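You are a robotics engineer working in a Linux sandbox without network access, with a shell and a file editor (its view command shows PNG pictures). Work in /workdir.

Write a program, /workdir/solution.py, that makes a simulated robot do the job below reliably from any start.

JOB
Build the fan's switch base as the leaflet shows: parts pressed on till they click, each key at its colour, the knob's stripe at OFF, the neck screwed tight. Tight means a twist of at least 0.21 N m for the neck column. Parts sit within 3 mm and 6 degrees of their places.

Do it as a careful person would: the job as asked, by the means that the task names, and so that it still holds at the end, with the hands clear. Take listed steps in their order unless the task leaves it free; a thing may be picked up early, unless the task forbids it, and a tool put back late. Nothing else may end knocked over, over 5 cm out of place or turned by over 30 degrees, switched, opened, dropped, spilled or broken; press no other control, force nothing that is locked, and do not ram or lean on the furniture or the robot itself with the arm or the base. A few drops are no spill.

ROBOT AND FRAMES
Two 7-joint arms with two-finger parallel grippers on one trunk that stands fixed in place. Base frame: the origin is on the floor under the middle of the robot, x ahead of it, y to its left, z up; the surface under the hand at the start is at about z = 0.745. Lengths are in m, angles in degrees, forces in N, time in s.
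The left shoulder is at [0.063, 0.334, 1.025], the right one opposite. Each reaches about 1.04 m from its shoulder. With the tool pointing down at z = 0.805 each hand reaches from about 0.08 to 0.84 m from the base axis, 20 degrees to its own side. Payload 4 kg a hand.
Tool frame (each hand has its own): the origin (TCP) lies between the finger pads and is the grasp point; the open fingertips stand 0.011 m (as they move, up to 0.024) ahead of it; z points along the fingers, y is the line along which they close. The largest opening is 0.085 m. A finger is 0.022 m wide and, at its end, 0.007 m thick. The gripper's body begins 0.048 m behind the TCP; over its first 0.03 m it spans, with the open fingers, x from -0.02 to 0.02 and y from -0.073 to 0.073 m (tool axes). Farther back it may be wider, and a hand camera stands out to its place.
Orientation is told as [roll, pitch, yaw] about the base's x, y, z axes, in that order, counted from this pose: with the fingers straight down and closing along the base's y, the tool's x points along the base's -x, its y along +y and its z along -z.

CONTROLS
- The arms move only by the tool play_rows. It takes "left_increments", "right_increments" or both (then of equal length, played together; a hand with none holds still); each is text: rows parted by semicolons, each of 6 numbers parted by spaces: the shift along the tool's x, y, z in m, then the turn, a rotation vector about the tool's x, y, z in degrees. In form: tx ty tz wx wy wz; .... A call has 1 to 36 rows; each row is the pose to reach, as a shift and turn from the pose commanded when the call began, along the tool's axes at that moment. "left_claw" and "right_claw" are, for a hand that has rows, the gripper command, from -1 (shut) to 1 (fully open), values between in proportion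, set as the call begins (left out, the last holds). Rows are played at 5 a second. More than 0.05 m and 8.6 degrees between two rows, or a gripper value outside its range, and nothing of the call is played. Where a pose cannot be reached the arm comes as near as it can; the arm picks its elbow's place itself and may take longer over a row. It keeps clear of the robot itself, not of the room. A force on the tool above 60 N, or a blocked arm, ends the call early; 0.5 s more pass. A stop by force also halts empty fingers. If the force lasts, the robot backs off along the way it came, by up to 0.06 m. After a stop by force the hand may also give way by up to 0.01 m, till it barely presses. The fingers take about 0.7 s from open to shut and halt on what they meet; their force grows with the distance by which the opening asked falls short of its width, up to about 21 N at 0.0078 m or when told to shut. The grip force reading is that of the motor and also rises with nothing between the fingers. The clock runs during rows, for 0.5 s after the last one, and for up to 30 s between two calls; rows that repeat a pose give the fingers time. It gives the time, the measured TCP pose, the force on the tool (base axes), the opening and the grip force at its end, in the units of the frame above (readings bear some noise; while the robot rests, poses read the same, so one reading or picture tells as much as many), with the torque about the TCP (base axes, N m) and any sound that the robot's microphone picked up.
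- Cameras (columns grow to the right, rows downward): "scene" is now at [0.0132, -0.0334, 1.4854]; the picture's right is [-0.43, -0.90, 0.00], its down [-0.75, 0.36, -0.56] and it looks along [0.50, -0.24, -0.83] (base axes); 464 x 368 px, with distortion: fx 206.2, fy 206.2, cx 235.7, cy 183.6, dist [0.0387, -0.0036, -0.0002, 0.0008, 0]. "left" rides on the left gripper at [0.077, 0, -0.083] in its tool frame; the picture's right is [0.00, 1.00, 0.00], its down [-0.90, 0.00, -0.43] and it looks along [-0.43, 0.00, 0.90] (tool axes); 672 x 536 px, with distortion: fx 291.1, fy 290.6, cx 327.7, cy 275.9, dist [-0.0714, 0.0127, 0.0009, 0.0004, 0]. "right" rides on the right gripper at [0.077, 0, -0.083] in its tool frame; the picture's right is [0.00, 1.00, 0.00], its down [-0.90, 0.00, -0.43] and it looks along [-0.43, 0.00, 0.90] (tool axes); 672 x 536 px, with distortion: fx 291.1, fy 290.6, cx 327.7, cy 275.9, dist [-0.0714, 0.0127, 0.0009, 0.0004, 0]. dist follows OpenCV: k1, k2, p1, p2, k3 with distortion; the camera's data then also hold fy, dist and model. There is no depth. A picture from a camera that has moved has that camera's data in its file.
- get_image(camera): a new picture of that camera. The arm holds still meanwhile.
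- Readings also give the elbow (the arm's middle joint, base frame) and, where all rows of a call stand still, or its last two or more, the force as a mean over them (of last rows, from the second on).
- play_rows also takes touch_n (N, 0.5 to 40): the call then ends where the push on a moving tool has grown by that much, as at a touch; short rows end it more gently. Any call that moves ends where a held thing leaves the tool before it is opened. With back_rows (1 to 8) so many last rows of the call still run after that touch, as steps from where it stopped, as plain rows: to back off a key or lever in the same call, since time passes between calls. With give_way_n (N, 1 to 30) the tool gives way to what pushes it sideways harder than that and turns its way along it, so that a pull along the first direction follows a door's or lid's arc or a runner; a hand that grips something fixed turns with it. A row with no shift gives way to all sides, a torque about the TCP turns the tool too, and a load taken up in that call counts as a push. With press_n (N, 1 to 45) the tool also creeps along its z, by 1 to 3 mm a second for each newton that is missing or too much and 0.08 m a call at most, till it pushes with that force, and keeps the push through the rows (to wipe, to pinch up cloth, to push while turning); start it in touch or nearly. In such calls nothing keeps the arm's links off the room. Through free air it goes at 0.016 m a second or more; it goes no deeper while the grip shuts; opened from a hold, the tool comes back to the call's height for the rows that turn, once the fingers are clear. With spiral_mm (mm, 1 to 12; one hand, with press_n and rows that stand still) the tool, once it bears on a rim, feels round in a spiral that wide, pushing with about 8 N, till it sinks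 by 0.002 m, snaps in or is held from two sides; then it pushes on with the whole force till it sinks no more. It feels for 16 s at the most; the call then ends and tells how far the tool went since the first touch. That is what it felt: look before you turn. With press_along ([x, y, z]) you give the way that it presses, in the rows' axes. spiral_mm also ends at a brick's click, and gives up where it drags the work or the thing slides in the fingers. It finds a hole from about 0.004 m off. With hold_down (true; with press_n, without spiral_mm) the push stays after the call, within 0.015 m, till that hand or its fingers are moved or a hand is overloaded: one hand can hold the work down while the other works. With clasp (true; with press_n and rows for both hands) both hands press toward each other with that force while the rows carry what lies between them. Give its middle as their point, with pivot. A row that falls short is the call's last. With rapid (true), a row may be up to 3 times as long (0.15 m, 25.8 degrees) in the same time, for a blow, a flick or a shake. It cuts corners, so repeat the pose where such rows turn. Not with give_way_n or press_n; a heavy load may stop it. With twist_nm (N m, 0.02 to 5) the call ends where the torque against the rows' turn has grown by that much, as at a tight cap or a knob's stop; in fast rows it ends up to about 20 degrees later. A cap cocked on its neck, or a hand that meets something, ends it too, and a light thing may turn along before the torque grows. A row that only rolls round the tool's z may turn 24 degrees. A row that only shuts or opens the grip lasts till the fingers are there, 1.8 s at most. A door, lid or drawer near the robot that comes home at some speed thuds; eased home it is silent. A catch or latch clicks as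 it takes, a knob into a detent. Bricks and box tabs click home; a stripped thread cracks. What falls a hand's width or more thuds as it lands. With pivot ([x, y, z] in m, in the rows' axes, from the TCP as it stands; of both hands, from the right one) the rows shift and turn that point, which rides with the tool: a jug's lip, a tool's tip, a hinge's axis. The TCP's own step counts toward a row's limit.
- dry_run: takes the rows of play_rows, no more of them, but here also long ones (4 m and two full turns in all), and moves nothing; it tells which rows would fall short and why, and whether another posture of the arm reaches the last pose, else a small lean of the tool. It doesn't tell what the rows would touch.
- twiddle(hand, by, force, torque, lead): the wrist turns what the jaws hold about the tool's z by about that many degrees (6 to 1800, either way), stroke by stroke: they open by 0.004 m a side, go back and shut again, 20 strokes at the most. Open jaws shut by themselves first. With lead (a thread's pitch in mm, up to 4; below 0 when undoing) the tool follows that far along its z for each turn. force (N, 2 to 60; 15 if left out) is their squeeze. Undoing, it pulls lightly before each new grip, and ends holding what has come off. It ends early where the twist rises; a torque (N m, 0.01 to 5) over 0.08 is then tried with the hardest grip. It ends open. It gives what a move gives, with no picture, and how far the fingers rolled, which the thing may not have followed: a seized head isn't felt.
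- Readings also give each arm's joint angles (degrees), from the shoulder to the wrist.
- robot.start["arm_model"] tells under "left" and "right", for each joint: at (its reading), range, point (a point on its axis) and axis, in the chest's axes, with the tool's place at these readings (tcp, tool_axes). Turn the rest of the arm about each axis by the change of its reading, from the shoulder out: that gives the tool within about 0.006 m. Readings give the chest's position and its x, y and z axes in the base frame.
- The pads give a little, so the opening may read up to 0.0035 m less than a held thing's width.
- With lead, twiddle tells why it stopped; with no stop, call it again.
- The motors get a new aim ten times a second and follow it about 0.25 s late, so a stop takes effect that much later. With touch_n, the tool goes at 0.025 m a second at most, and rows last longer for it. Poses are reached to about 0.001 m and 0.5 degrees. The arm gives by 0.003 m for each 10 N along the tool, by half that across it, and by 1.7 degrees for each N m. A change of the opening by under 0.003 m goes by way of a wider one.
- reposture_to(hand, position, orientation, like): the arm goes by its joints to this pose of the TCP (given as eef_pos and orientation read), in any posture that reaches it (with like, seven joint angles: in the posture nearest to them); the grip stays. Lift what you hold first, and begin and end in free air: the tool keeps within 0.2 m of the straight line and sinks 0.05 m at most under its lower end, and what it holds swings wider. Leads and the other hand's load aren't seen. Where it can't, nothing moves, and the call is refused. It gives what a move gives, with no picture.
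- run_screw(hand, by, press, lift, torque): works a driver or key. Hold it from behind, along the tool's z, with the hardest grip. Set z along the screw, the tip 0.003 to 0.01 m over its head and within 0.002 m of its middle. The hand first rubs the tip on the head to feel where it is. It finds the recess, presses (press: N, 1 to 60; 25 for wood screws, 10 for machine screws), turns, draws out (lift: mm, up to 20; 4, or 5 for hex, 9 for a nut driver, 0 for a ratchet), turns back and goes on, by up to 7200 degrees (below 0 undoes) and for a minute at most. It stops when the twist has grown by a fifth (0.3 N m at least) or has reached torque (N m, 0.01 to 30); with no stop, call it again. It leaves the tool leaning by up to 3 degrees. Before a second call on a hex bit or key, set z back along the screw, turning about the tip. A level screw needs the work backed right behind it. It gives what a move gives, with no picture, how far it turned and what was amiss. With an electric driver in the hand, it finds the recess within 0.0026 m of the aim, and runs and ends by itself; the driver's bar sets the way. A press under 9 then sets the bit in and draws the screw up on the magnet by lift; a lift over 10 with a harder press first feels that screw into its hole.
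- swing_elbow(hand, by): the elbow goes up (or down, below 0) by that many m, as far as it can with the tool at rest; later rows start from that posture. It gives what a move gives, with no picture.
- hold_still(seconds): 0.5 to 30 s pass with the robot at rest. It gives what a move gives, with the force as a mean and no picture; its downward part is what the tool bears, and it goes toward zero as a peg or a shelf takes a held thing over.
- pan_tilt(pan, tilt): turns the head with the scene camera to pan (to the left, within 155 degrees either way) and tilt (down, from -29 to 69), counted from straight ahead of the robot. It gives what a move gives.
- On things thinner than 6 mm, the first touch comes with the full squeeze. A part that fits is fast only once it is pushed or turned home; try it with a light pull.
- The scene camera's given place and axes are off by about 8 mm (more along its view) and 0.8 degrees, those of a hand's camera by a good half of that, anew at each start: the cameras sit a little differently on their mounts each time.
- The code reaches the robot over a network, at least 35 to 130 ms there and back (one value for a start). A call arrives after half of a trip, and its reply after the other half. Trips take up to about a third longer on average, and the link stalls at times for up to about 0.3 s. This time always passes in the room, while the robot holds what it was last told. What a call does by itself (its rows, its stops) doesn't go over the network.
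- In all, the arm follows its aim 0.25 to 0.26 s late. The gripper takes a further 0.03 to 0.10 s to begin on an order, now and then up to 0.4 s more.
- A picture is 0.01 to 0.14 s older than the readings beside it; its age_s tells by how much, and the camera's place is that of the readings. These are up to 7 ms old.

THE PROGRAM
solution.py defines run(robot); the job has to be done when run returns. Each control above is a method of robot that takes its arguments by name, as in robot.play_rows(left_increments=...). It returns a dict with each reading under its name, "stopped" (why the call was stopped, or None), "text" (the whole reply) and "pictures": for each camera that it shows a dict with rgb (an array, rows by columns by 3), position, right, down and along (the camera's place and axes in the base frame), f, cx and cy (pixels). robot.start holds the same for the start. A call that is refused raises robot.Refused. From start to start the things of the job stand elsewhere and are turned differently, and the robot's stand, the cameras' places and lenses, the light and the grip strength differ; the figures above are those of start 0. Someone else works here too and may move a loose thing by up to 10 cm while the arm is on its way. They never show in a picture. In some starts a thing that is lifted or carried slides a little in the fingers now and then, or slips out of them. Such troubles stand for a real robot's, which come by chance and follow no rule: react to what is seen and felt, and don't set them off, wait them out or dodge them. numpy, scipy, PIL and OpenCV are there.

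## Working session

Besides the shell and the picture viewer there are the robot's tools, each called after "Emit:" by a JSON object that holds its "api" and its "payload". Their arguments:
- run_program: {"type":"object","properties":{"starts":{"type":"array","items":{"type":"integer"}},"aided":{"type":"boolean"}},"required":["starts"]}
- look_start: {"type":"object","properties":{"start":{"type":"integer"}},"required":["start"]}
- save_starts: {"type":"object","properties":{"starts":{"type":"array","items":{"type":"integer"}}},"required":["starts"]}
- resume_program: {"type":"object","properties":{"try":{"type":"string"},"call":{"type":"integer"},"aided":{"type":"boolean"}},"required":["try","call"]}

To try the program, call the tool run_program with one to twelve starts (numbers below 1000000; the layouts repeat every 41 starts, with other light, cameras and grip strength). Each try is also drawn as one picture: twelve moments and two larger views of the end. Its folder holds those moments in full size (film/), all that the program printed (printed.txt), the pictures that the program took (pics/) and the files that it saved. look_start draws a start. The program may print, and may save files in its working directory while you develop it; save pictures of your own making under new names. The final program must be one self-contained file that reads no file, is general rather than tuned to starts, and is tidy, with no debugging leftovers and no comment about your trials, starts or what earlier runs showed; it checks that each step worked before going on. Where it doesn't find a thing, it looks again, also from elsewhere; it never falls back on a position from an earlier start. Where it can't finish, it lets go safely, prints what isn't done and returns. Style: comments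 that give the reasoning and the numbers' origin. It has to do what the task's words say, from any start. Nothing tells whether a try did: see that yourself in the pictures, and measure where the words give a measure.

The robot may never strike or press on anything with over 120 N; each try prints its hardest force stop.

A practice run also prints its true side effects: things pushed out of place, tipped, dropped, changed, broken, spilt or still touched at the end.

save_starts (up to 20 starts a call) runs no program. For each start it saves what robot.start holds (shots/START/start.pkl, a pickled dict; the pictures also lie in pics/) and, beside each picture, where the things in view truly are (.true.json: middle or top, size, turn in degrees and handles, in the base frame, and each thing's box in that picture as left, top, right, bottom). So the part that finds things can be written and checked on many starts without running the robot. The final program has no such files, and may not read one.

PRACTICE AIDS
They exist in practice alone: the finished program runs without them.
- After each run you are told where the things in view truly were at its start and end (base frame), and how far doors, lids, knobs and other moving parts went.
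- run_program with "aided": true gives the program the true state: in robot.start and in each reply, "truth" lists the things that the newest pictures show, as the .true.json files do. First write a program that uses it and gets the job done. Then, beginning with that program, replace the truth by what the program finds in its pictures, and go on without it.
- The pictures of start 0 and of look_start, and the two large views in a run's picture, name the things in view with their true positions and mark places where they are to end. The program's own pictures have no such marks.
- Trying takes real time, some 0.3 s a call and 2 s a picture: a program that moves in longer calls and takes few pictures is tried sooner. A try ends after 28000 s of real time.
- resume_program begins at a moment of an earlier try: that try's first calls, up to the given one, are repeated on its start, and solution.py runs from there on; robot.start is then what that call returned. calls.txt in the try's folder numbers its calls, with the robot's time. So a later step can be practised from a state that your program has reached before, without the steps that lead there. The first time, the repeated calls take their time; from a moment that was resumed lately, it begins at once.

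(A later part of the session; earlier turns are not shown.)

```bash
cd /workdir; cat src/00_head.py src/20_models.py src/45_parts.py src/50_hand.py
```

```text
import copy
import functools
import itertools

import cv2
import numpy as np
from scipy.spatial import cKDTree
from scipy.spatial.transform import Rotation



# ----------------------------------------------------------------------------------------------
# The things of the job. Sizes (mm) are measured on the parts. Each part's frame has its origin in
# the middle of its underside and, once it is fitted, the foot's axes: x to the right, y to the back.
# ----------------------------------------------------------------------------------------------
TABLE = 0.745
BOARD_THICKNESS = 0.009
OPEN = 0.085

# Colours are told apart relative to the bench's wood, which takes out the camera's gain and cast.
# Ranges of three logarithmic measures: lightness, red over green, green over blue (see View.hues).
TINTS = {"wood": ((-0.6, 9), (-0.07, 0.08), (-0.07, 0.18)),
         "white": ((-0.6, 9), (-0.22, 0.05), (-0.4, -0.07)),
         "shade": ((-9, -0.3), (-0.12, 0.09), (-0.15, 0.2)),
         "dark": ((-9, -0.45), (-0.24, 0.02), (-0.42, -0.08)),
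         "grey": ((-9, 9), (-0.25, 0.06), (-0.38, -0.05)),
         "brown": ((-9, -0.4), (0.05, 0.33), (-0.25, 0.25)),
         "teal": ((-9, 9), (-9, -0.23), (-0.36, 0.01)),
         "green": ((-9, 9), (-9, -0.25), (0.01, 9)),
         "blue": ((-9, 9), (-9, -0.1), (-9, -0.38)),
         "red": ((-9, 9), (0.33, 9), (-9, 0.15)),
         "orange": ((-0.6, 9), (0.17, 9), (0.06, 9)),
         "yellow": ((-9, 9), (-0.12, 0.22), (0.28, 9))}


def nest(x, y, half_x, half_y, return_length):
    """Two U-shaped ribs on the foot's floor that take a part's ends."""
    ribs = []
    for s in (-1, 1):
        ribs.append(box(*sorted((x + s * half_x, x + s * (half_x + 2.5))), y - half_y - 2.5, y + half_y + 2.5, 10, 16, "teal"))
        for t in (-1, 1):
            ribs.append(box(*sorted((x + s * half_x, x + s * (half_x - return_length))),
                            *sorted((y + t * half_y, y + t * (half_y + 2.5))), 10, 16, "teal"))
    return ribs


def foot_shape():
    solids = [box(-82.2, 82.2, -72.2, 72.2, 0, 10, "teal")]
    for s in (-1, 1):       # a wall with a lip on top of it, on each of the four sides
        solids += [box(*sorted((s * 82.2, s * 85)), -69, 69, 0, 35.8, "teal"), box(*sorted((s * 85, s * 88.5)), -71, 71, 0, 29.5, "teal"),
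                   box(-79, 79, *sorted((s * 72.2, s * 75)), 0, 35.8, "teal"), box(-81, 81, *sorted((s * 75, s * 78.5)), 0, 29.5, "teal")]
    solids += nest(0, -2, 18.8, 7.3, 6.5) + nest(0, -42, 59, 11, 29) + nest(52, 20, 24.6, 20.7, 10)
    solids += [cone(3.3, 3.3, 10, 29, "teal", (-46, y)) for y in (4, 48)]
    return Shape(solids + [cone(9, 9, 10, 36, "teal", (0, 40)), cone(4.2, 4.2, 36, 62, "grey", (0, 40))], spacing=3)


KEY_PLACES = (-43.5, -14.5, 14.5, 43.5)
COLOUR_MARK_Y = -66.5
FOOT = foot_shape()
BOARD = Shape([box(-360, 360, -140, 140, 0, 9, "wood")], spacing=8)
WEIGHT = Shape([box(-17.9, 17.9, -34.9, 34.9, 0, 21.7, "dark")], [Mark(circle(4.4, 0, y, 12), 21.7) for y in (-22, 22)])
CAPACITOR = Shape([box(-18, 18, -6.5, 6.5, 0, 18.7, "dark")] + [box(x - 2, x + 2, -0.5, 0.5, 18.7, 24) for x in (-13, 13)])
BLOCK = Shape([box(-58, 58, -10, 10, 0, 18, "brown")] + [box(x - 7, x + 7, -7.5, 1.5, 18, 34, "grey") for x in KEY_PLACES]
              + [box(x - 4.8, x + 4.8, -5.3, -0.7, 34, 41, "grey") for x in KEY_PLACES])
TIMER = Shape([box(-24, 24, -20, 20, 0, 21, "white"), cone(4.4, 4.4, 21, 30, "grey", (4, 0)), cone(3, 3, 30, 40.5, "grey", (4, 0))],
              [Mark(rectangle(-22, -9.5, -17.6, 17.6), 21, "orange")])
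PANEL = Shape([box(-88.4, 88.4, -78.3, 78.3, 0, 8.8, "white", radius=8), cone(19, 19, 8.8, 21, "white", (0, 40)),
               cone(3.8, 3.8, 8.8, 15, "dark", (-52, 20))],
              [Mark(rectangle(-52.7, 52.7, -51, -39), 8.8, "dark"), Mark(circle(5.8, 56, 20, 16), 8.8), Mark(circle(5.9, 0, 40, 16), 21)]
              + [Mark(rectangle(x - 11.6, x + 11.6, COLOUR_MARK_Y - 4.1, COLOUR_MARK_Y + 4.1), 8.8) for x in KEY_PLACES], spacing=3)
NECK = Shape([cone(16, 16, 0, 12, "teal", rims=None), cone(15, 13.1, 12, 68, "teal", rims=None),
              cone(13.1, 9, 68, 72, "teal", rims=None), cone(6.7, 6.7, 72, 84, "grey")])
KNOB = Shape([cone(16, 16, 0, 8, "dark", rims=None), cone(15.7, 15.2, 8, 16.5, "dark", rims=None)],
             [Mark(rectangle(-1.35, 1.35, 1.8, 14.3), 16.5, "white")])
LENS = Shape([cone(8, 8, 0, 11, "orange", rims=None), cone(8, 6.5, 11, 13.6, "orange", rims=None),
              cone(6.5, 3, 13.6, 15, "orange", rims=None)])
KEYS = {colour: Shape([box(-11.3, 11.3, -13.8, 13.8, 0, 12.5, colour, radius=1.5, rims=None),
                       Solid(rectangle(-11.3, 11.3, -13.8, 13.8, 1.5), rectangle(-10.2, 10.2, -12.7, 12.7, 0.5), 12.5, 14, colour, None)])
        for colour in ("red", "white", "yellow", "blue")}
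LEAFLET = Shape([Solid(rectangle(-210, 210, -3, 4), rectangle(-210, 210, 127, 134), 0, 265, "white"),   # the sheet leans on its stand
                 box(-210, 210, 4, 190, 0, 3, "white")], spacing=6)
FOOT_HULL = Shape([box(-88.5, 88.5, -78.5, 78.5, 0, 29.5, "teal", radius=8), box(-85, 85, -75, 75, 29.5, 35.8, "teal", radius=5)], spacing=4)


def fingertip(opening):
    """How far the fingertips stand ahead of the TCP: each finger swings on a link 57 mm long."""
    return np.sqrt(0.05715 ** 2 - (opening / 2 - 0.0049) ** 2) - 0.032


@functools.lru_cache(maxsize=None)
def gripper(opening_mm):
    """The hand in tool axes as (fingers, links, body): lists of solids. Only the side with y > 0 is
    modelled in full; points are mirrored onto it."""
    t, h = fingertip(opening_mm * MM) / MM, opening_mm / 2
    knuckle = max(h + 32, 64 + h / 5)
    fingers = [box(-11, 11, h, h + 7, t - 39, t),
               Solid(rectangle(-8, 8, h + 4, h + 30), rectangle(-8, 8, h + 4, h + 12.2), t - 47, t - 7)]
    links = [Solid(rectangle(-20, 20, 0, h + 14), rectangle(-20, 20, max(h - 4, 0), h + 14), t - 60, t - 38.5),
             Solid(rectangle(-14, 14, 0, knuckle), rectangle(-14, 14, h, h + 32), t - 80, t - 47), box(-20, 20, 0, knuckle, -100, t - 80)]
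    body = [box(-20, 20, 0, 42, -78, -48), box(-45, 45, 0, 45, -330, -78), box(-57, 101, 0, 24, -120, -81), box(-45, 87, 0, 46, -165, -120)]
    return fingers, links, body


# ----------------------------------------------------------------------------------------------
# The parts: where they go, and by which faces they can be held
# ----------------------------------------------------------------------------------------------
class Grip:
    """Two opposite upright faces (mm), `width` apart along the heading `across` and `length` long,
    from z0 up to z1. `ledge` says that they stand on something that the fingertips must stay above."""

    def __init__(self, across, width, length, z0, z1, at=(0, 0), ledge=False):
        self.across, self.width = across, width * MM
        self.centre = np.r_[at, (z0 + z1) / 2] * MM
        self.face = np.array([(0, y * length, z * (z1 - z0)) for y, z in grid((-0.45, -0.45), (0.5, 0.5), 0.1).reshape(-1, 2)]) * MM
        self.ample = min(22 / length, 1) * min(22 / (z1 - z0), 1)       # the share of the face that a pad can cover
        self.lowest = (z0 + 1.2) * MM if ledge else -1.0


class Part(Thing):
    """`seat` is its place in the foot (mm). `catch` is how far above that it first meets something if
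    it comes down beside its place, `lowest` how near to its underside the fingertips may come
    there, and `button` where shut fingers can press it home (None if it has no click)."""

    def __init__(self, name, shape, rests, period, grips, seat, catch, lowest, button):
        super().__init__(name, shape, rests, period)
        self.grips, self.seat, self.catch, self.lowest = grips, np.array(seat) * MM, catch * MM, lowest * MM
        self.button = None if button is None else np.array(button) * MM

    def holds(self):
        """(grip, closing direction) for all ways to close on it; a round grip (across None) has many."""
        level = heading(np.cross(self.T[2, :3], EZ))
        return [(grip, turn(EZ, across)) for grip in self.grips
                for across in (level + np.arange(0, 180, 15) if grip.across is None else [grip.across])]

    def seats(self):
        """Its poses in the foot's frame that all count as right."""
        return [pose(self.seat, turn(EZ, yaw)) for yaw in range(0, 360, self.period or 30)]


def make_parts():
    """The parts in the leaflet's order. The keys' places are read from the panel later."""
    upright, lying = [UPRIGHT], ON_SIDES[:1]
    inside = [
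        Part("weight", WEIGHT, upright + ON_SIDES[2:3], 180, [Grip(0, 36, 70, 0, 22), Grip(90, 70, 36, 0, 22)], (-46, 26, 10), 19, 5, None),
        Part("capacitor", CAPACITOR, upright + lying, 180, [Grip(0, 36, 13, 0, 19), Grip(90, 13, 36, 0, 19)], (0, -2, 10), 6, 7.5, (0, 0, 18.7)),
        Part("switch block", BLOCK, upright + ON_SIDES[:2], 360, [Grip(90, 20, 60, 0, 18), Grip(0, 43, 9, 18, 34, (0, -3), True)],
             (0, -42, 10), 6, 7.5, (14.5, -3, 41)),
        Part("timer", TIMER, upright + ON_SIDES, 360, [Grip(0, 48, 40, 0, 21), Grip(90, 40, 48, 0, 21)], (52, 20, 10), 6, 7.5, (4, 0, 40.5)),
        Part("panel", PANEL, upright, 360, [Grip(None, 38, 8, 8.8, 21, (0, 40), True)], (0, 0, 30), 26, 10, None),
        Part("neck", NECK, upright + lying, 0, [Grip(None, 30, 8, 24, 52)], (0, 40, 51), 11, 28, None)]
    keys = [Part(f"{colour} key", shape, upright + lying + ON_SIDES[2:3], 180, [Grip(90, 28, 23, 0, 13), Grip(0, 23, 28, 0, 13)],
                 (0, -45, 44), 7, 2, (0, 0, 14)) for colour, shape in KEYS.items()]
    outside = [Part("knob", KNOB, upright, 360, [Grip(None, 32, 8, 0, 16)], (56, 20, 41), 9.5, 3, (0, 0, 16.5)),
               Part("lens", LENS, upright + lying, 0, [Grip(None, 16, 6, 0, 11)], (-52, 20, 39), 6, 2, (0, 0, 15))]
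    return inside, keys, outside


# ----------------------------------------------------------------------------------------------
# The arms
# ----------------------------------------------------------------------------------------------
CAMERA_AT = np.array([0.0769, 0, -0.0831])      # the hand camera's told place, in tool axes
CAMERA_AIM = unit(np.array([-0.1, 0, 1.0]))     # the middle of the part of its picture that the fingers leave free


class Trouble(Exception):
    """A step did not go as planned; the caller looks again or gives up."""


class Hand:
    """One arm: its readings, what it can reach, and its moves in base coordinates."""

    def __init__(self, robot, name, readings):
        self.robot, self.name, self.readings = robot, name, readings
        self.aim = self.pose                # rows count from the commanded pose, so it is kept here
        self.heard = ""
        self.load = None                    # the part in the fingers
        self.held_at = np.eye(4)            # its pose in tool axes
        self.mount_error, self.wood = np.eye(4), None
        model = robot.start["arm_model"][name]
        chest = pose(readings["chest position"], np.array(readings["chest axes"]).T)
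        points = apply(chest, model["point"])
        self.shoulder = points[1]
        self.upper_arm, self.forearm = np.linalg.norm(points[3] - points[1]), np.linalg.norm(points[5] - points[3])
        self.wrist_length = np.linalg.norm(apply(chest, model["tcp"]) - points[5])
        self.roll_zero = 0.0
        sign = np.sign(np.dot(model["axis"][6], model["tool_axes"][2]))
        self.roll_zero = sign * model["at"][6] - self.wrist_angles(self.pose, self.swivel)[1]

    def reading(self, key):
        return np.array(self.readings[f"{self.name}_{key}"], float)

    @property
    def pose(self):
        R = Rotation.from_euler("xyz", self.reading("orientation"), degrees=True).as_matrix()
        return pose(self.reading("eef_pos"), R @ TOOL_DOWN)

    @property
    def width(self):
        return float(self.reading("width"))

    # --- what the arm can reach ---
    def to_wrist(self, T):
        return T[:3, 3] - self.wrist_length * T[:3, 2] - self.shoulder

    @property
    def swivel(self):
        """How far (degrees) the elbow is swung from straight above the line from shoulder to wrist."""
        line, elbow = unit(self.to_wrist(self.pose)), self.reading("elbow") - self.shoulder
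        up = unit(EZ - line[2] * line)
        return np.degrees(np.arctan2(np.cross(line, up) @ elbow, up @ elbow))

    def wrist_angles(self, T, swivel=0.0):
        """The bend and the roll of the wrist with the tool at T."""
        line = self.to_wrist(T)
        length = min(np.linalg.norm(line), self.upper_arm + self.forearm - MM)
        along = (self.upper_arm ** 2 - self.forearm ** 2 + length ** 2) / (2 * length)
        up = turn(line, swivel) @ unit(EZ - unit(line)[2] * unit(line))
        forearm = (line - along * unit(line) - np.sqrt(max(self.upper_arm ** 2 - along ** 2, 0)) * up) @ T[:3, :3]
        return angle(forearm, EZ), (self.roll_zero + 270 - heading(forearm)) % 360 - 180

    def reaches(self, T, spare=1.0):
        """The wrist bends to 117 degrees and rolls to 175, and swings wildly when it is nearly
        straight. Goals keep well inside that; poses on the way (`spare` 0) only just."""
        if not 0.26 + 0.02 * spare < np.linalg.norm(self.to_wrist(T)) < self.upper_arm + self.forearm - 0.003 - 0.005 * spare:
            return False
        bend, roll = self.wrist_angles(T)
        return 5 + 4 * spare < bend < 113 - 5 * spare and abs(roll) < 168 - 10 * spare

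    def drawn_in(self, T):
        """T, moved level toward the shoulder as far as it must be for the arm to reach it."""
        line = self.to_wrist(T)
        most = np.sqrt(max((self.upper_arm + self.forearm - 0.006) ** 2 - line[2] ** 2, 0))
        return shifted(T, -unit(line * [1, 1, 0]) * max(np.linalg.norm(line[:2]) - most, 0))

    def straight_way(self, A, B):
        """Poses a row apart from A to B, rolling the way round that the wrist allows; None if the
        arm cannot follow them."""
        twist = heading(A[:3, :3].T @ align(B[:3, 2], A[:3, 2]) @ B[:3, 0])
        twist += 360 * round((self.wrist_angles(B)[1] - self.wrist_angles(A)[1] - twist) / 360)
        poses = [self.drawn_in(T) for T in between(A, B, 0.04, twist)]
        rolls = [self.wrist_angles(T)[1] for T in [A] + poses]
        if all(self.reaches(T, 0) for T in poses[2:]) and np.abs(np.diff(rolls)).max() < 60:
            return poses

    def way(self, A, B):
        """The straight way, or else one through an upright pose at half reach, where the wrist is well bent."""
        if poses := self.straight_way(A, B):
            return poses
        middle = np.r_[self.shoulder[:2] + 0.56 * unit((A + B)[:2, 3] / 2 - self.shoulder[:2]), max(A[2, 3], B[2, 3]) + 0.03]
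        for via in sorted((pose(middle, tool_axes(yaw)) for yaw in range(0, 360, 45)), key=lambda T: gap(A, T) + gap(T, B)):
            if (first := self.straight_way(A, via)) and (second := self.straight_way(via, B)):
                return first + second

    # --- calls ---
    def call(self, control, **arguments):
        try:
            reply = getattr(self.robot, control)(**arguments)
        except self.robot.Refused as refusal:
            raise Trouble(f"{control} was refused: {refusal}") from None
        self.readings.update({k: v for k, v in reply.items() if k not in ("pictures", "text", "stopped")})
        self.heard += " " + (reply.get("heard") or "")
        return reply

    def play(self, poses, opening=None, **options):
        """One call of play_rows through these poses. Gives the reason if it was stopped."""
        steps = [inv(self.aim) @ T for T in poses]
        options[f"{self.name}_increments"] = ";".join(
            " ".join(f"{v:.5f}" for v in np.r_[S[:3, 3], np.degrees(rotvec(S[:3, :3]))]) for S in steps)
        if opening is not None:
            options[f"{self.name}_claw"] = float(np.clip(2 * opening / OPEN - 1, -1, 1))
        stopped = self.call("play_rows", **options)["stopped"]
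        miss = inv(poses[-1]) @ self.pose
        if stopped and "on the row's line" in stopped:
            line = unit(poses[-1][:3, 3] - self.aim[:3, 3])
            self.aim = shifted(self.aim, line * (line @ (self.pose - self.aim)[:3, 3]))
        elif stopped or "press_n" in options or np.linalg.norm(miss[:3, 3]) > 3 * MM:
            self.aim = self.pose
        else:   # Each move lands some 0.7 mm off; only what stays over several is a wrong idea of the aim.
            self.aim = poses[-1] @ nudged(np.eye(4), 0.25 * np.r_[miss[:3, 3], rotvec(miss[:3, :3])], np.zeros(3))
        if self.load and (self.width < 0.004 or "left the tool" in (stopped or "")):
            self.load.T, self.load = self.pose @ self.held_at, None
            raise Trouble("it slipped out of the fingers")
        return stopped

    def move(self, poses, opening=None):
        """Go through these poses in free air."""
        for first in range(0, len(poses), 35):
            rows = poses[first:first + 35]
            stopped = self.play([halfway(self.aim, rows[0])] + rows, opening)       # half a row, to set off gently
            if stopped or gap(self.pose, rows[-1]) > 0.008:
                raise Trouble(f"the arm did not get where it should ({stopped or 'out of reach'})")

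    def slide(self, by, step=0.02):
        self.move([self.drawn_in(T) for T in between(self.aim, shifted(self.aim, by), step)])

    def feel(self, by, force, step):
        """Move straight till the push has grown by `force`. The arm stops 0.25 s late, which adds
        about 2 N for each mm of `step`."""
        return self.play(between(self.aim, shifted(self.aim, by), max(step, np.linalg.norm(by) / 35)), touch_n=force)

    def set_opening(self, opening):
        self.play([self.aim], opening)

    def let_go(self, opening):
        self.load.T, self.load = self.pose @ self.held_at, None
        self.set_opening(opening)

    def picture(self):
        view = View(self.call("get_image", camera=self.name)["pictures"][self.name], self)
        fingers, links, body = gripper(round(self.width / MM))
        own = [apply(self.pose, solid.corners * [1, side, 1]) for solid in fingers + links + body[:1] for side in (1, -1)]
        view.leave_out(own, 3 if self.mount_error[:3, 3].any() else 20)
        view.past_fingers = view.free
        if self.load:
            view.leave_out([apply(self.pose @ self.held_at, self.load.shape.corners)], 8)
        return view


def gap(A, B):
    """How far apart two poses are: the way that a point 0.1 m from them has to go, at the most."""
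    return np.linalg.norm(A[:3, 3] - B[:3, 3]) + 0.1 * np.linalg.norm(rotvec(A[:3, :3].T @ B[:3, :3]))


def halfway(A, B):
    return pose((A + B)[:3, 3] / 2, A[:3, :3] @ cv2.Rodrigues(rotvec(A[:3, :3].T @ B[:3, :3]) / 2)[0])


def between(A, B, step, twist=None):
    """Rows, a `step` and 8 degrees apart at the most, along the straight line from A to B. The tool's
    z swings over while it rolls by `twist`."""
    swing = align(A[:3, 2], B[:3, 2])
    twist = heading(A[:3, :3].T @ swing.T @ B[:3, 0]) if twist is None else twist
    count = max(np.linalg.norm(B[:3, 3] - A[:3, 3]) / step, np.hypot(twist, angle(A[:3, 2], B[:3, 2])) / 8, 0.5)
    return [pose(A[:3, 3] + s * (B - A)[:3, 3], cv2.Rodrigues(s * rotvec(swing))[0] @ A[:3, :3] @ turn(EZ, s * twist))
            for s in np.linspace(0, 1, int(np.ceil(count - 0.01)) + 1)[1:]]


def tool_axes(yaw, fingers=-EZ):
    """The tool's axes with the fingers along this direction; seen from the camera they lie toward `yaw`."""
    return align(-EZ, fingers) @ turn(EZ, yaw) @ TOOL_DOWN


def leaning(toward, degrees):
    """The direction that leans from straight down by `degrees` toward a heading."""
    return turn(EZ, toward) @ turn(EY, -degrees) @ -EZ


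def viewing(place, distance, R):
    """The tool's pose, with the axes R, from which its camera sees this place from this distance."""
    return pose(place - R @ (CAMERA_AT + distance * CAMERA_AIM), R)
```

```bash
cd /workdir; cat src/40_scene.py
```

```text
# ----------------------------------------------------------------------------------------------
# Finding things: try many poses against the colours in the pictures, then fit the best to the edges
# ----------------------------------------------------------------------------------------------
AREA = np.array([[0.25, -0.9], [1.1, 0.3]])         # the part of the bench that the right arm can work on
REACH = 1.02                                        # and how far from its shoulder, measured level
UNSURE = 0.35                                       # the score of a pose that no picture shows
FOUND, SURE = 0.55, 0.7
CLOTH = ("yellow", "green")                         # the clothes that lie on the bench
UPRIGHT, OVERTURNED = np.eye(3), turn(EX, 180)
ON_SIDES = [turn(EX, 90), turn(EX, -90), turn(EY, 90), turn(EY, -90)]


class Thing:
    """Something on the bench. `rests` are the ways in which it can lie, `period` the turn about its
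    own z after which it looks the same (0 if it is round)."""

    def __init__(self, name, shape, rests=(UPRIGHT,), period=360):
        self.name, self.shape, self.rests, self.period = name, shape, rests, period
        self.T = None           # its pose, while it is known
        self.tint = shape.solids[0].tint

    @property
    def middle(self):
        return apply(self.T, self.shape.middle)

    def resting(self, T):
        """The way of lying that this pose is nearest to. A round thing can lie on any line of its side."""
        up = T[2, :3]
        if self.period or abs(up[2]) > 0.7:
            return max([UPRIGHT, OVERTURNED] + ON_SIDES, key=lambda rest: rest[2] @ up)
        return align(up * [1, 1, 0], EZ)

    def likest(self, T, other):
        """Of the poses that look the same as T, the one nearest to the other."""
        spin, step = heading(T[:3, :3].T @ other[:3, 0]), self.period or 0.01
        return T @ pose(R=turn(EZ, step * round(spin / step)))

    def apart(self, T, lift=0.0):
        """How far its farthest corner, lifted so, is from where the pose T would have it."""
        return np.linalg.norm(apply(self.T, self.shape.rough) + lift - apply(T, self.shape.rough), axis=1).max()


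def grid(low, high, cell):
    return np.stack(np.meshgrid(*(np.arange(a, b, cell) for a, b in zip(low, high)), indexing="ij"), -1)


def at_height(xy, z):
    return np.concatenate([xy, np.broadcast_to(z, xy.shape[:-1])[..., None]], -1)


def place_all(poses, points):
    return points @ poses[:, :3, :3].transpose(0, 2, 1) + poses[:, None, :3, 3]


class Evidence:
    """What one picture says about one thing, given where the other things stand. Their pixels do
    not count against it, as they may hide it, nor for it if they are of its colour."""

    def __init__(self, view, thing, others):
        self.view, self.thing = view, thing
        cover = np.zeros(view.free.shape, np.uint8)
        for other in others:
            view.outline(apply(other.T, other.shape.corners), 2, cover)
        for other in others:
            alike = thing.tint == other.tint or other.shape is LEAFLET
            for piece in [other.shape] if alike else other.shape.solids + other.shape.marks:
                if alike or piece.tint in (thing.tint, "grey", None):
                    view.outline(apply(other.T, piece.corners), 2, cover, 2)
        self.usable, self.bare = view.free & (cover < 2), view.free & (cover == 0)
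        # Round the thing there should be wood, cloth or another thing, and least of all its own colour.
        odd = (255 - functools.reduce(np.maximum, map(view.tint, ("wood", "shade") + CLOTH))) // 2 * self.bare
        self.amiss = np.where(view.free, np.maximum(view.tint(thing.tint) * self.usable, odd), 50)

    def read(self, pixels, tint):
        """How well these pixels have the tint, and how far that is to be trusted (both 0 to 1)."""
        match = look_up(self.view.tint(tint), pixels) / 255 * look_up(self.usable, pixels)
        return match, np.maximum(look_up(self.bare, pixels), match)

    def weigh(self, poses):
        """For each pose: what speaks for it, and the share of it that the picture shows. The thing's
        colours inside its outline speak for it, anything amiss just outside against it."""
        view, shape = self.view, self.thing.shape
        points, normals, tints, shares = shape.paint
        sight = view.pose[:3, 3] - place_all(poses, shape.middle[None])[:, 0]
        facing = shares[(np.einsum("nij,ni->nj", poses[:, :3, :3], sight) @ SIGHTS.T).argmax(1)]
        pixels = view.project(place_all(poses, points))
        # An upright face mirrors the bench, and may look just like the shadow at its foot.
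        mirrors = (poses[:, 2, :3] @ normals.T < 0.5) * look_up(view.tint("shade"), pixels) / 255
        gain, shown = 0, 0
        for k in set(tints):
            match, trust = self.read(pixels[:, tints == k], list(TINTS)[k])
            match = np.maximum(match, 0.8 * mirrors[:, tints == k] * (self.thing.tint in ("dark", "brown")) * (trust == 1))
            gain += (facing[:, tints == k] * trust * (match - UNSURE)).sum(1)
            shown += (facing[:, tints == k] * trust).sum(1)
        corners = view.project(place_all(poses, shape.rough))
        ways = circle(1, n=16)
        hull = np.take_along_axis(corners, (corners @ ways.T).argmax(1)[..., None], 1)
        hull += ways * np.maximum(2.5, 0.15 * shape.radius * view.f / np.linalg.norm(sight, axis=1))[:, None, None]
        sides = np.roll(hull, -1, 1) - hull
        beyond = np.mean([look_up(self.amiss, hull + s * sides) for s in (0.17, 0.5, 0.83)], 0) / 255
        lengths = np.linalg.norm(sides, axis=2)
        framed = (facing * look_up(view.free, pixels)).sum(1)
        return gain - shown * (beyond * lengths).sum(1) / lengths.sum(1), 0.6 * shown + 0.4 * framed


def score(evidence, poses):
    """How well each pose agrees with all the pictures: about 0.9 for the true one."""
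    middle = apply(poses[0], evidence[0].thing.shape.middle)
    weights = np.array([1 / np.linalg.norm(e.view.pose[:3, 3] - middle) for e in evidence])
    gain, shown = np.tensordot(weights / weights.max(), np.array([e.weigh(poses) for e in evidence]), 1)
    return UNSURE + gain / (shown + 0.1)


class Scene:
    """What is known of the bench."""

    def __init__(self, things):
        self.things = things
        self.board = None
        self.cloth = np.zeros((0, 3))                           # points on the clothes
        self.bench, self.beyond = np.zeros((0, 2)), np.zeros((0, 2))     # points on bare wood, and off the bench

    def others(self, *left_out):
        return [thing for thing in self.things if thing.T is not None and thing not in left_out]

    def off_board(self, xy):
        """How far these points lie beyond the board's edge (below 0 on it), and the way out there."""
        if self.board is None:
            return np.ones(xy.shape[:-1]), np.broadcast_to(EX, xy.shape[:-1] + (3,))
        sides = BOARD.solids[0]
        beyond = apply(inv(self.board), at_height(xy, TABLE)) @ sides.normals[:4].T - sides.offsets[:4]
        return beyond.max(-1), sides.normals[beyond.argmax(-1)] @ self.board[:3, :3].T

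    def floor(self, xy, pad=0.0):
        return TABLE + BOARD_THICKNESS * (self.off_board(xy)[0] < pad)

    def settle(self, shape, turns, xy):
        """The poses in which a thing, turned so, comes to rest with its middle over these points.
        With its middle just past the board's edge it leans from there down to the bench."""
        corners = (shape.corners - shape.middle) @ turns.transpose(0, 2, 1)
        height = -corners[..., 2].min(1)
        beyond, out = self.off_board(xy)
        along = np.einsum("nki,ni->nk", corners, out)
        along = np.where(corners[..., 2] < 3.2 * MM - height[:, None], along, 0)
        ahead, behind = along.max(1), -along.min(1)
        tilt = np.zeros(len(xy))
        for _ in range(4):
            run = beyond + ahead * np.cos(tilt) - height * np.sin(tilt)
            tilt = np.arctan2(BOARD_THICKNESS, np.maximum(run, 0.011)) * (beyond > 0) * (beyond < behind)
        turns = Rotation.from_rotvec(np.cross(EZ, out) * tilt[:, None]).as_matrix() @ turns
        poses = np.tile(np.eye(4), (len(xy), 1, 1))
        poses[:, :3, :3], poses[:, :2, 3] = turns, xy - (turns @ shape.middle)[:, :2]
        poses[:, 2, 3] = self.floor(xy) - (turns[:, 2] @ shape.corners.T).min(1)
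        return poses

    def seeds(self, thing, evidence, low, high):
        """The places where a patch of the thing's colour and size stands out."""
        size = np.sort(thing.shape.hi - thing.shape.lo)
        cell = np.clip(size[1] / 6, 0.003, 0.012)
        places = at_height(grid(low, high, cell), TABLE + BOARD_THICKNESS + size[0] / 2)
        match, trust = np.sum([e.read(e.view.project(places), thing.tint) for e in evidence], 0)
        plan, spot = (match / (trust + 0.3)).astype(np.float32), 0.3 * np.sqrt(size[1] * size[2]) / cell
        plan, long = cv2.GaussianBlur(plan, (0, 0), spot), int(4 * thing.shape.radius / cell) | 1
        # Whatever runs on for twice the thing's length is a wall or an edge.
        plan -= np.maximum(*(cv2.morphologyEx(plan, cv2.MORPH_OPEN, np.ones(line)) for line in ((1, long), (long, 1))))
        plan *= np.linalg.norm(places[..., :2] - evidence[0].view.hand.shoulder[:2], axis=2) < REACH
        peaks = (plan == cv2.dilate(plan, np.ones((int(4 * spot) | 1,) * 2))) & (plan > max(0.04, 0.25 * plan.max()))
        return places[peaks][np.argsort(-plan[peaks])[:7]]

    def guesses(self, thing, evidence, seed):
        """The best poses round a seed, one for each way of lying and each sector of its heading."""
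        shape, rng, kept = thing.shape, np.random.default_rng(0), []
        span = 3 if shape.radius > 0.04 else 2         # on a long thing the seed may lie far from the middle
        spots = seed[:2] + grid((-span, -span), (span + 1, span + 1), 1).reshape(-1, 2) * 0.16 * shape.radius
        for rest in thing.rests:
            period = thing.period if abs(rest[2, 2]) > 0.5 else 360
            for sector in range(0, max(period, 1), 90):
                yaws = np.arange(sector, sector + 90, 15) if period else np.zeros(1)
                kept.append([rest, np.c_[np.tile(spots, (len(yaws), 1)), np.repeat(yaws, len(spots))]])
        for round_ in range(4):         # keep the better half, and look closer round each one's best
            rests = np.concatenate([np.tile(rest, (len(tries), 1, 1)) for rest, tries in kept])
            tries = np.concatenate([tries for _, tries in kept])
            poses = self.settle(shape, Rotation.from_rotvec(np.radians(tries[:, 2:]) * EZ).as_matrix() @ rests, tries[:, :2])
            scores = score(evidence, poses)
            best = sorted((i[scores[i].argmax()] for i in np.split(np.arange(len(tries)), len(kept))), key=lambda i: -scores[i])
            best = [i for i in best[:max(6, len(best) // 2)] if scores[i] > scores[best[0]] - 0.25]
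            if scores[best[0]] < UNSURE:
                break
            scatter = np.array([0.1 * shape.radius, 0.1 * shape.radius, 7]) / 1.7 ** round_
            kept = [[rests[i], tries[i] + np.r_[np.zeros((1, 3)), rng.normal(size=(39, 3))] * scatter] for i in best]
        return [(scores[i], poses[i]) for i in best]

    def evidence(self, thing, views):
        return [Evidence(view, thing, self.others(thing)) for view in views]

    def search(self, thing, views, near=None, within=0.0):
        """The thing's best pose in these pictures and its score, or (None, 0)."""
        evidence, found = self.evidence(thing, views), []
        low, high = AREA if near is None else (near[:2] - within - thing.shape.radius, near[:2] + within + thing.shape.radius)
        for seed in self.seeds(thing, evidence, low, high):
            showing = nearest(evidence, seed, thing.shape.radius)
            found += [(s, T, showing) for s, T in self.guesses(thing, showing, seed)] if showing else []
        if thing.T is not None and (showing := nearest(evidence, thing.middle, thing.shape.radius)):
            found.append((score(showing, thing.T[None])[0] + 0.05, thing.T, showing))
        found.sort(key=lambda f: -f[0])

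        def polished(T, showing):
            T, edges = self.refine(thing, T, [e.view for e in showing], (6, 4, 3, 2, 1.5, 1.5)[2 * (thing.shape.radius < 0.05):])
            colour = score(showing, T[None])[0]
            return colour + 0.6 * edges + 0.03 * (T[2, 2] > 0.7), T, colour, showing        # in doubt, a thing stands upright

        fits = [polished(T, showing) for s, T, showing in found[:6] if s > max(found[0][0] - 0.15, UNSURE)]
        if not fits:
            return None, 0
        _, T, _, showing = max(fits, key=lambda f: f[0])
        if thing.period == 360:         # the other way round it has much the same outline
            fits.append(polished(turned(T, turn(thing.resting(T)[2] @ T[:3, :3].T, 180), apply(T, thing.shape.middle)), showing))
        return max(fits, key=lambda f: f[0])[1:3]

    def find_leaflet(self, foot, views):
        """Its lower edge is a line as long as the sheet with wood before it and paper behind."""
        best = (0.25, None)
        for yaw in range(-30, 31, 2):
            frame = pose(np.r_[foot.T[:2, 3], TABLE], foot.T[:3, :3] @ turn(EZ, yaw))
            places = apply(frame, at_height(grid((-0.5, 0.06), (0.5, 0.36), 0.004), 0.0))
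            seen = [(view, view.project(places)) for view in views]
            count = sum(view.shows(pixels) for view, pixels in seen) + 0.1
            wood, paper = (sum(look_up(view.tint(tint), pixels) / 255 * view.shows(pixels) for view, pixels in seen) / count
                           for tint in ("wood", "white"))
            edge = (wood[:, :-3] * paper[:, 3:]).astype(np.float32)
            line = 3 * cv2.blur(edge, (1, 105), borderType=cv2.BORDER_CONSTANT) - 2 * cv2.blur(edge, (1, 125), borderType=cv2.BORDER_CONSTANT)
            i, j = np.unravel_index(line.argmax(), line.shape)
            best = max(best, (line[i, j], pose(places[i, j + 2], frame[:3, :3])), key=lambda b: b[0])
        if best[1] is not None:
            return fit(LEAFLET, best[1], views, (8, 5, 3, 2), (10, 5, 0, 0, 0, 2), axes=best[1][:3, :3])[0]

    def map_bench(self, views):
        """Tell bare wood from cloth and from the void beyond the bench's edges."""
        places = at_height(grid(AREA[0] - 0.05, AREA[1] + 0.15, 0.01), TABLE + BOARD_THICKNESS / 2)
        wood, cloth, count = np.zeros((3,) + places.shape[:2])
        for view in views:
            cover = np.zeros(view.free.shape, np.uint8)
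            for thing in self.others():
                view.outline(apply(thing.T, thing.shape.corners), 4, cover)
            pixels = view.project(places)
            seen = look_up(view.free & (cover == 0), pixels)
            wood += seen * look_up(view.tint("wood"), pixels) / 255
            cloth += seen * np.max([look_up(view.tint(tint), pixels) for tint in CLOTH], 0) / 255
            count += seen
        disc = cv2.getStructuringElement(cv2.MORPH_ELLIPSE, (3, 3))
        odd = cv2.morphologyEx((wood < 0.6 * count).astype(np.uint8), cv2.MORPH_OPEN, disc) > 0
        self.bench, self.beyond = places[::2, ::2, :2][(~odd & (count > 0))[::2, ::2]], places[odd][:, :2]
        # A heap of cloth is up to 0.11 m high, and no steeper than about 50 degrees from its rim.
        heap = cv2.morphologyEx((cloth > 0.5 * count).astype(np.uint8), cv2.MORPH_OPEN, disc)
        inward = 0.01 * cv2.distanceTransform(heap, cv2.DIST_L2, 3)
        self.cloth = at_height(places[..., :2], TABLE + np.minimum(0.005 + 1.2 * inward, 0.11))[heap > 0]

    def hiding(self, thing, T, *left_out):
        """The things near enough to hide some of this one."""
        return [(other.shape, other.T) for other in self.others(thing, *left_out)
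                if np.linalg.norm(other.middle - T[:3, 3]) < other.shape.radius + thing.shape.radius + 0.05]

    def refine(self, thing, T, views, reaches, doubt=(3, 3, 1, 2, 2, 10)):
        return fit(thing.shape, T, views, reaches, doubt, self.hiding(thing, T))

    def measure(self, thing, T, views):
        """The last word on a pose. If the thing lies flat, its height and tilt are known better than
        pictures can tell; otherwise (on the board's edge, on cloth) they are fitted too."""
        loose, share = self.refine(thing, T, views, (3, 2, 1.5, 1.5), (3, 3, 3, 5, 5, 10) if views[1:] else (3, 3, 1, 2, 2, 10))
        middle = apply(loose, thing.shape.middle)
        flat = self.settle(thing.shape, (align(loose[:3, :3] @ thing.resting(loose)[2], EZ) @ loose[:3, :3])[None], middle[None, :2])[0]
        if angle(flat[2, :3], thing.resting(loose)[2]) < 0.1:
            flat, flat_share = self.refine(thing, flat, views, (3, 2, 1.5, 1.5), (3, 3, 0, 0, 0, 10))
            if flat_share > share - 0.08 - 0.15 * (angle(flat[2, :3], loose[2, :3]) < 6):
                return flat
        return loose


def nearest(evidence, place, radius, count=4):
    """The pictures that show this place best."""
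    around = at_height(place[:2] + circle(0.7 * radius, n=8), place[2])
    worth = [e.view.shows(e.view.project(around)).mean() / np.linalg.norm(e.view.pose[:3, 3] - place) for e in evidence]
    return [evidence[i] for i in np.argsort(worth)[::-1][:count] if worth[i] > 0.3 * max(worth)]
```

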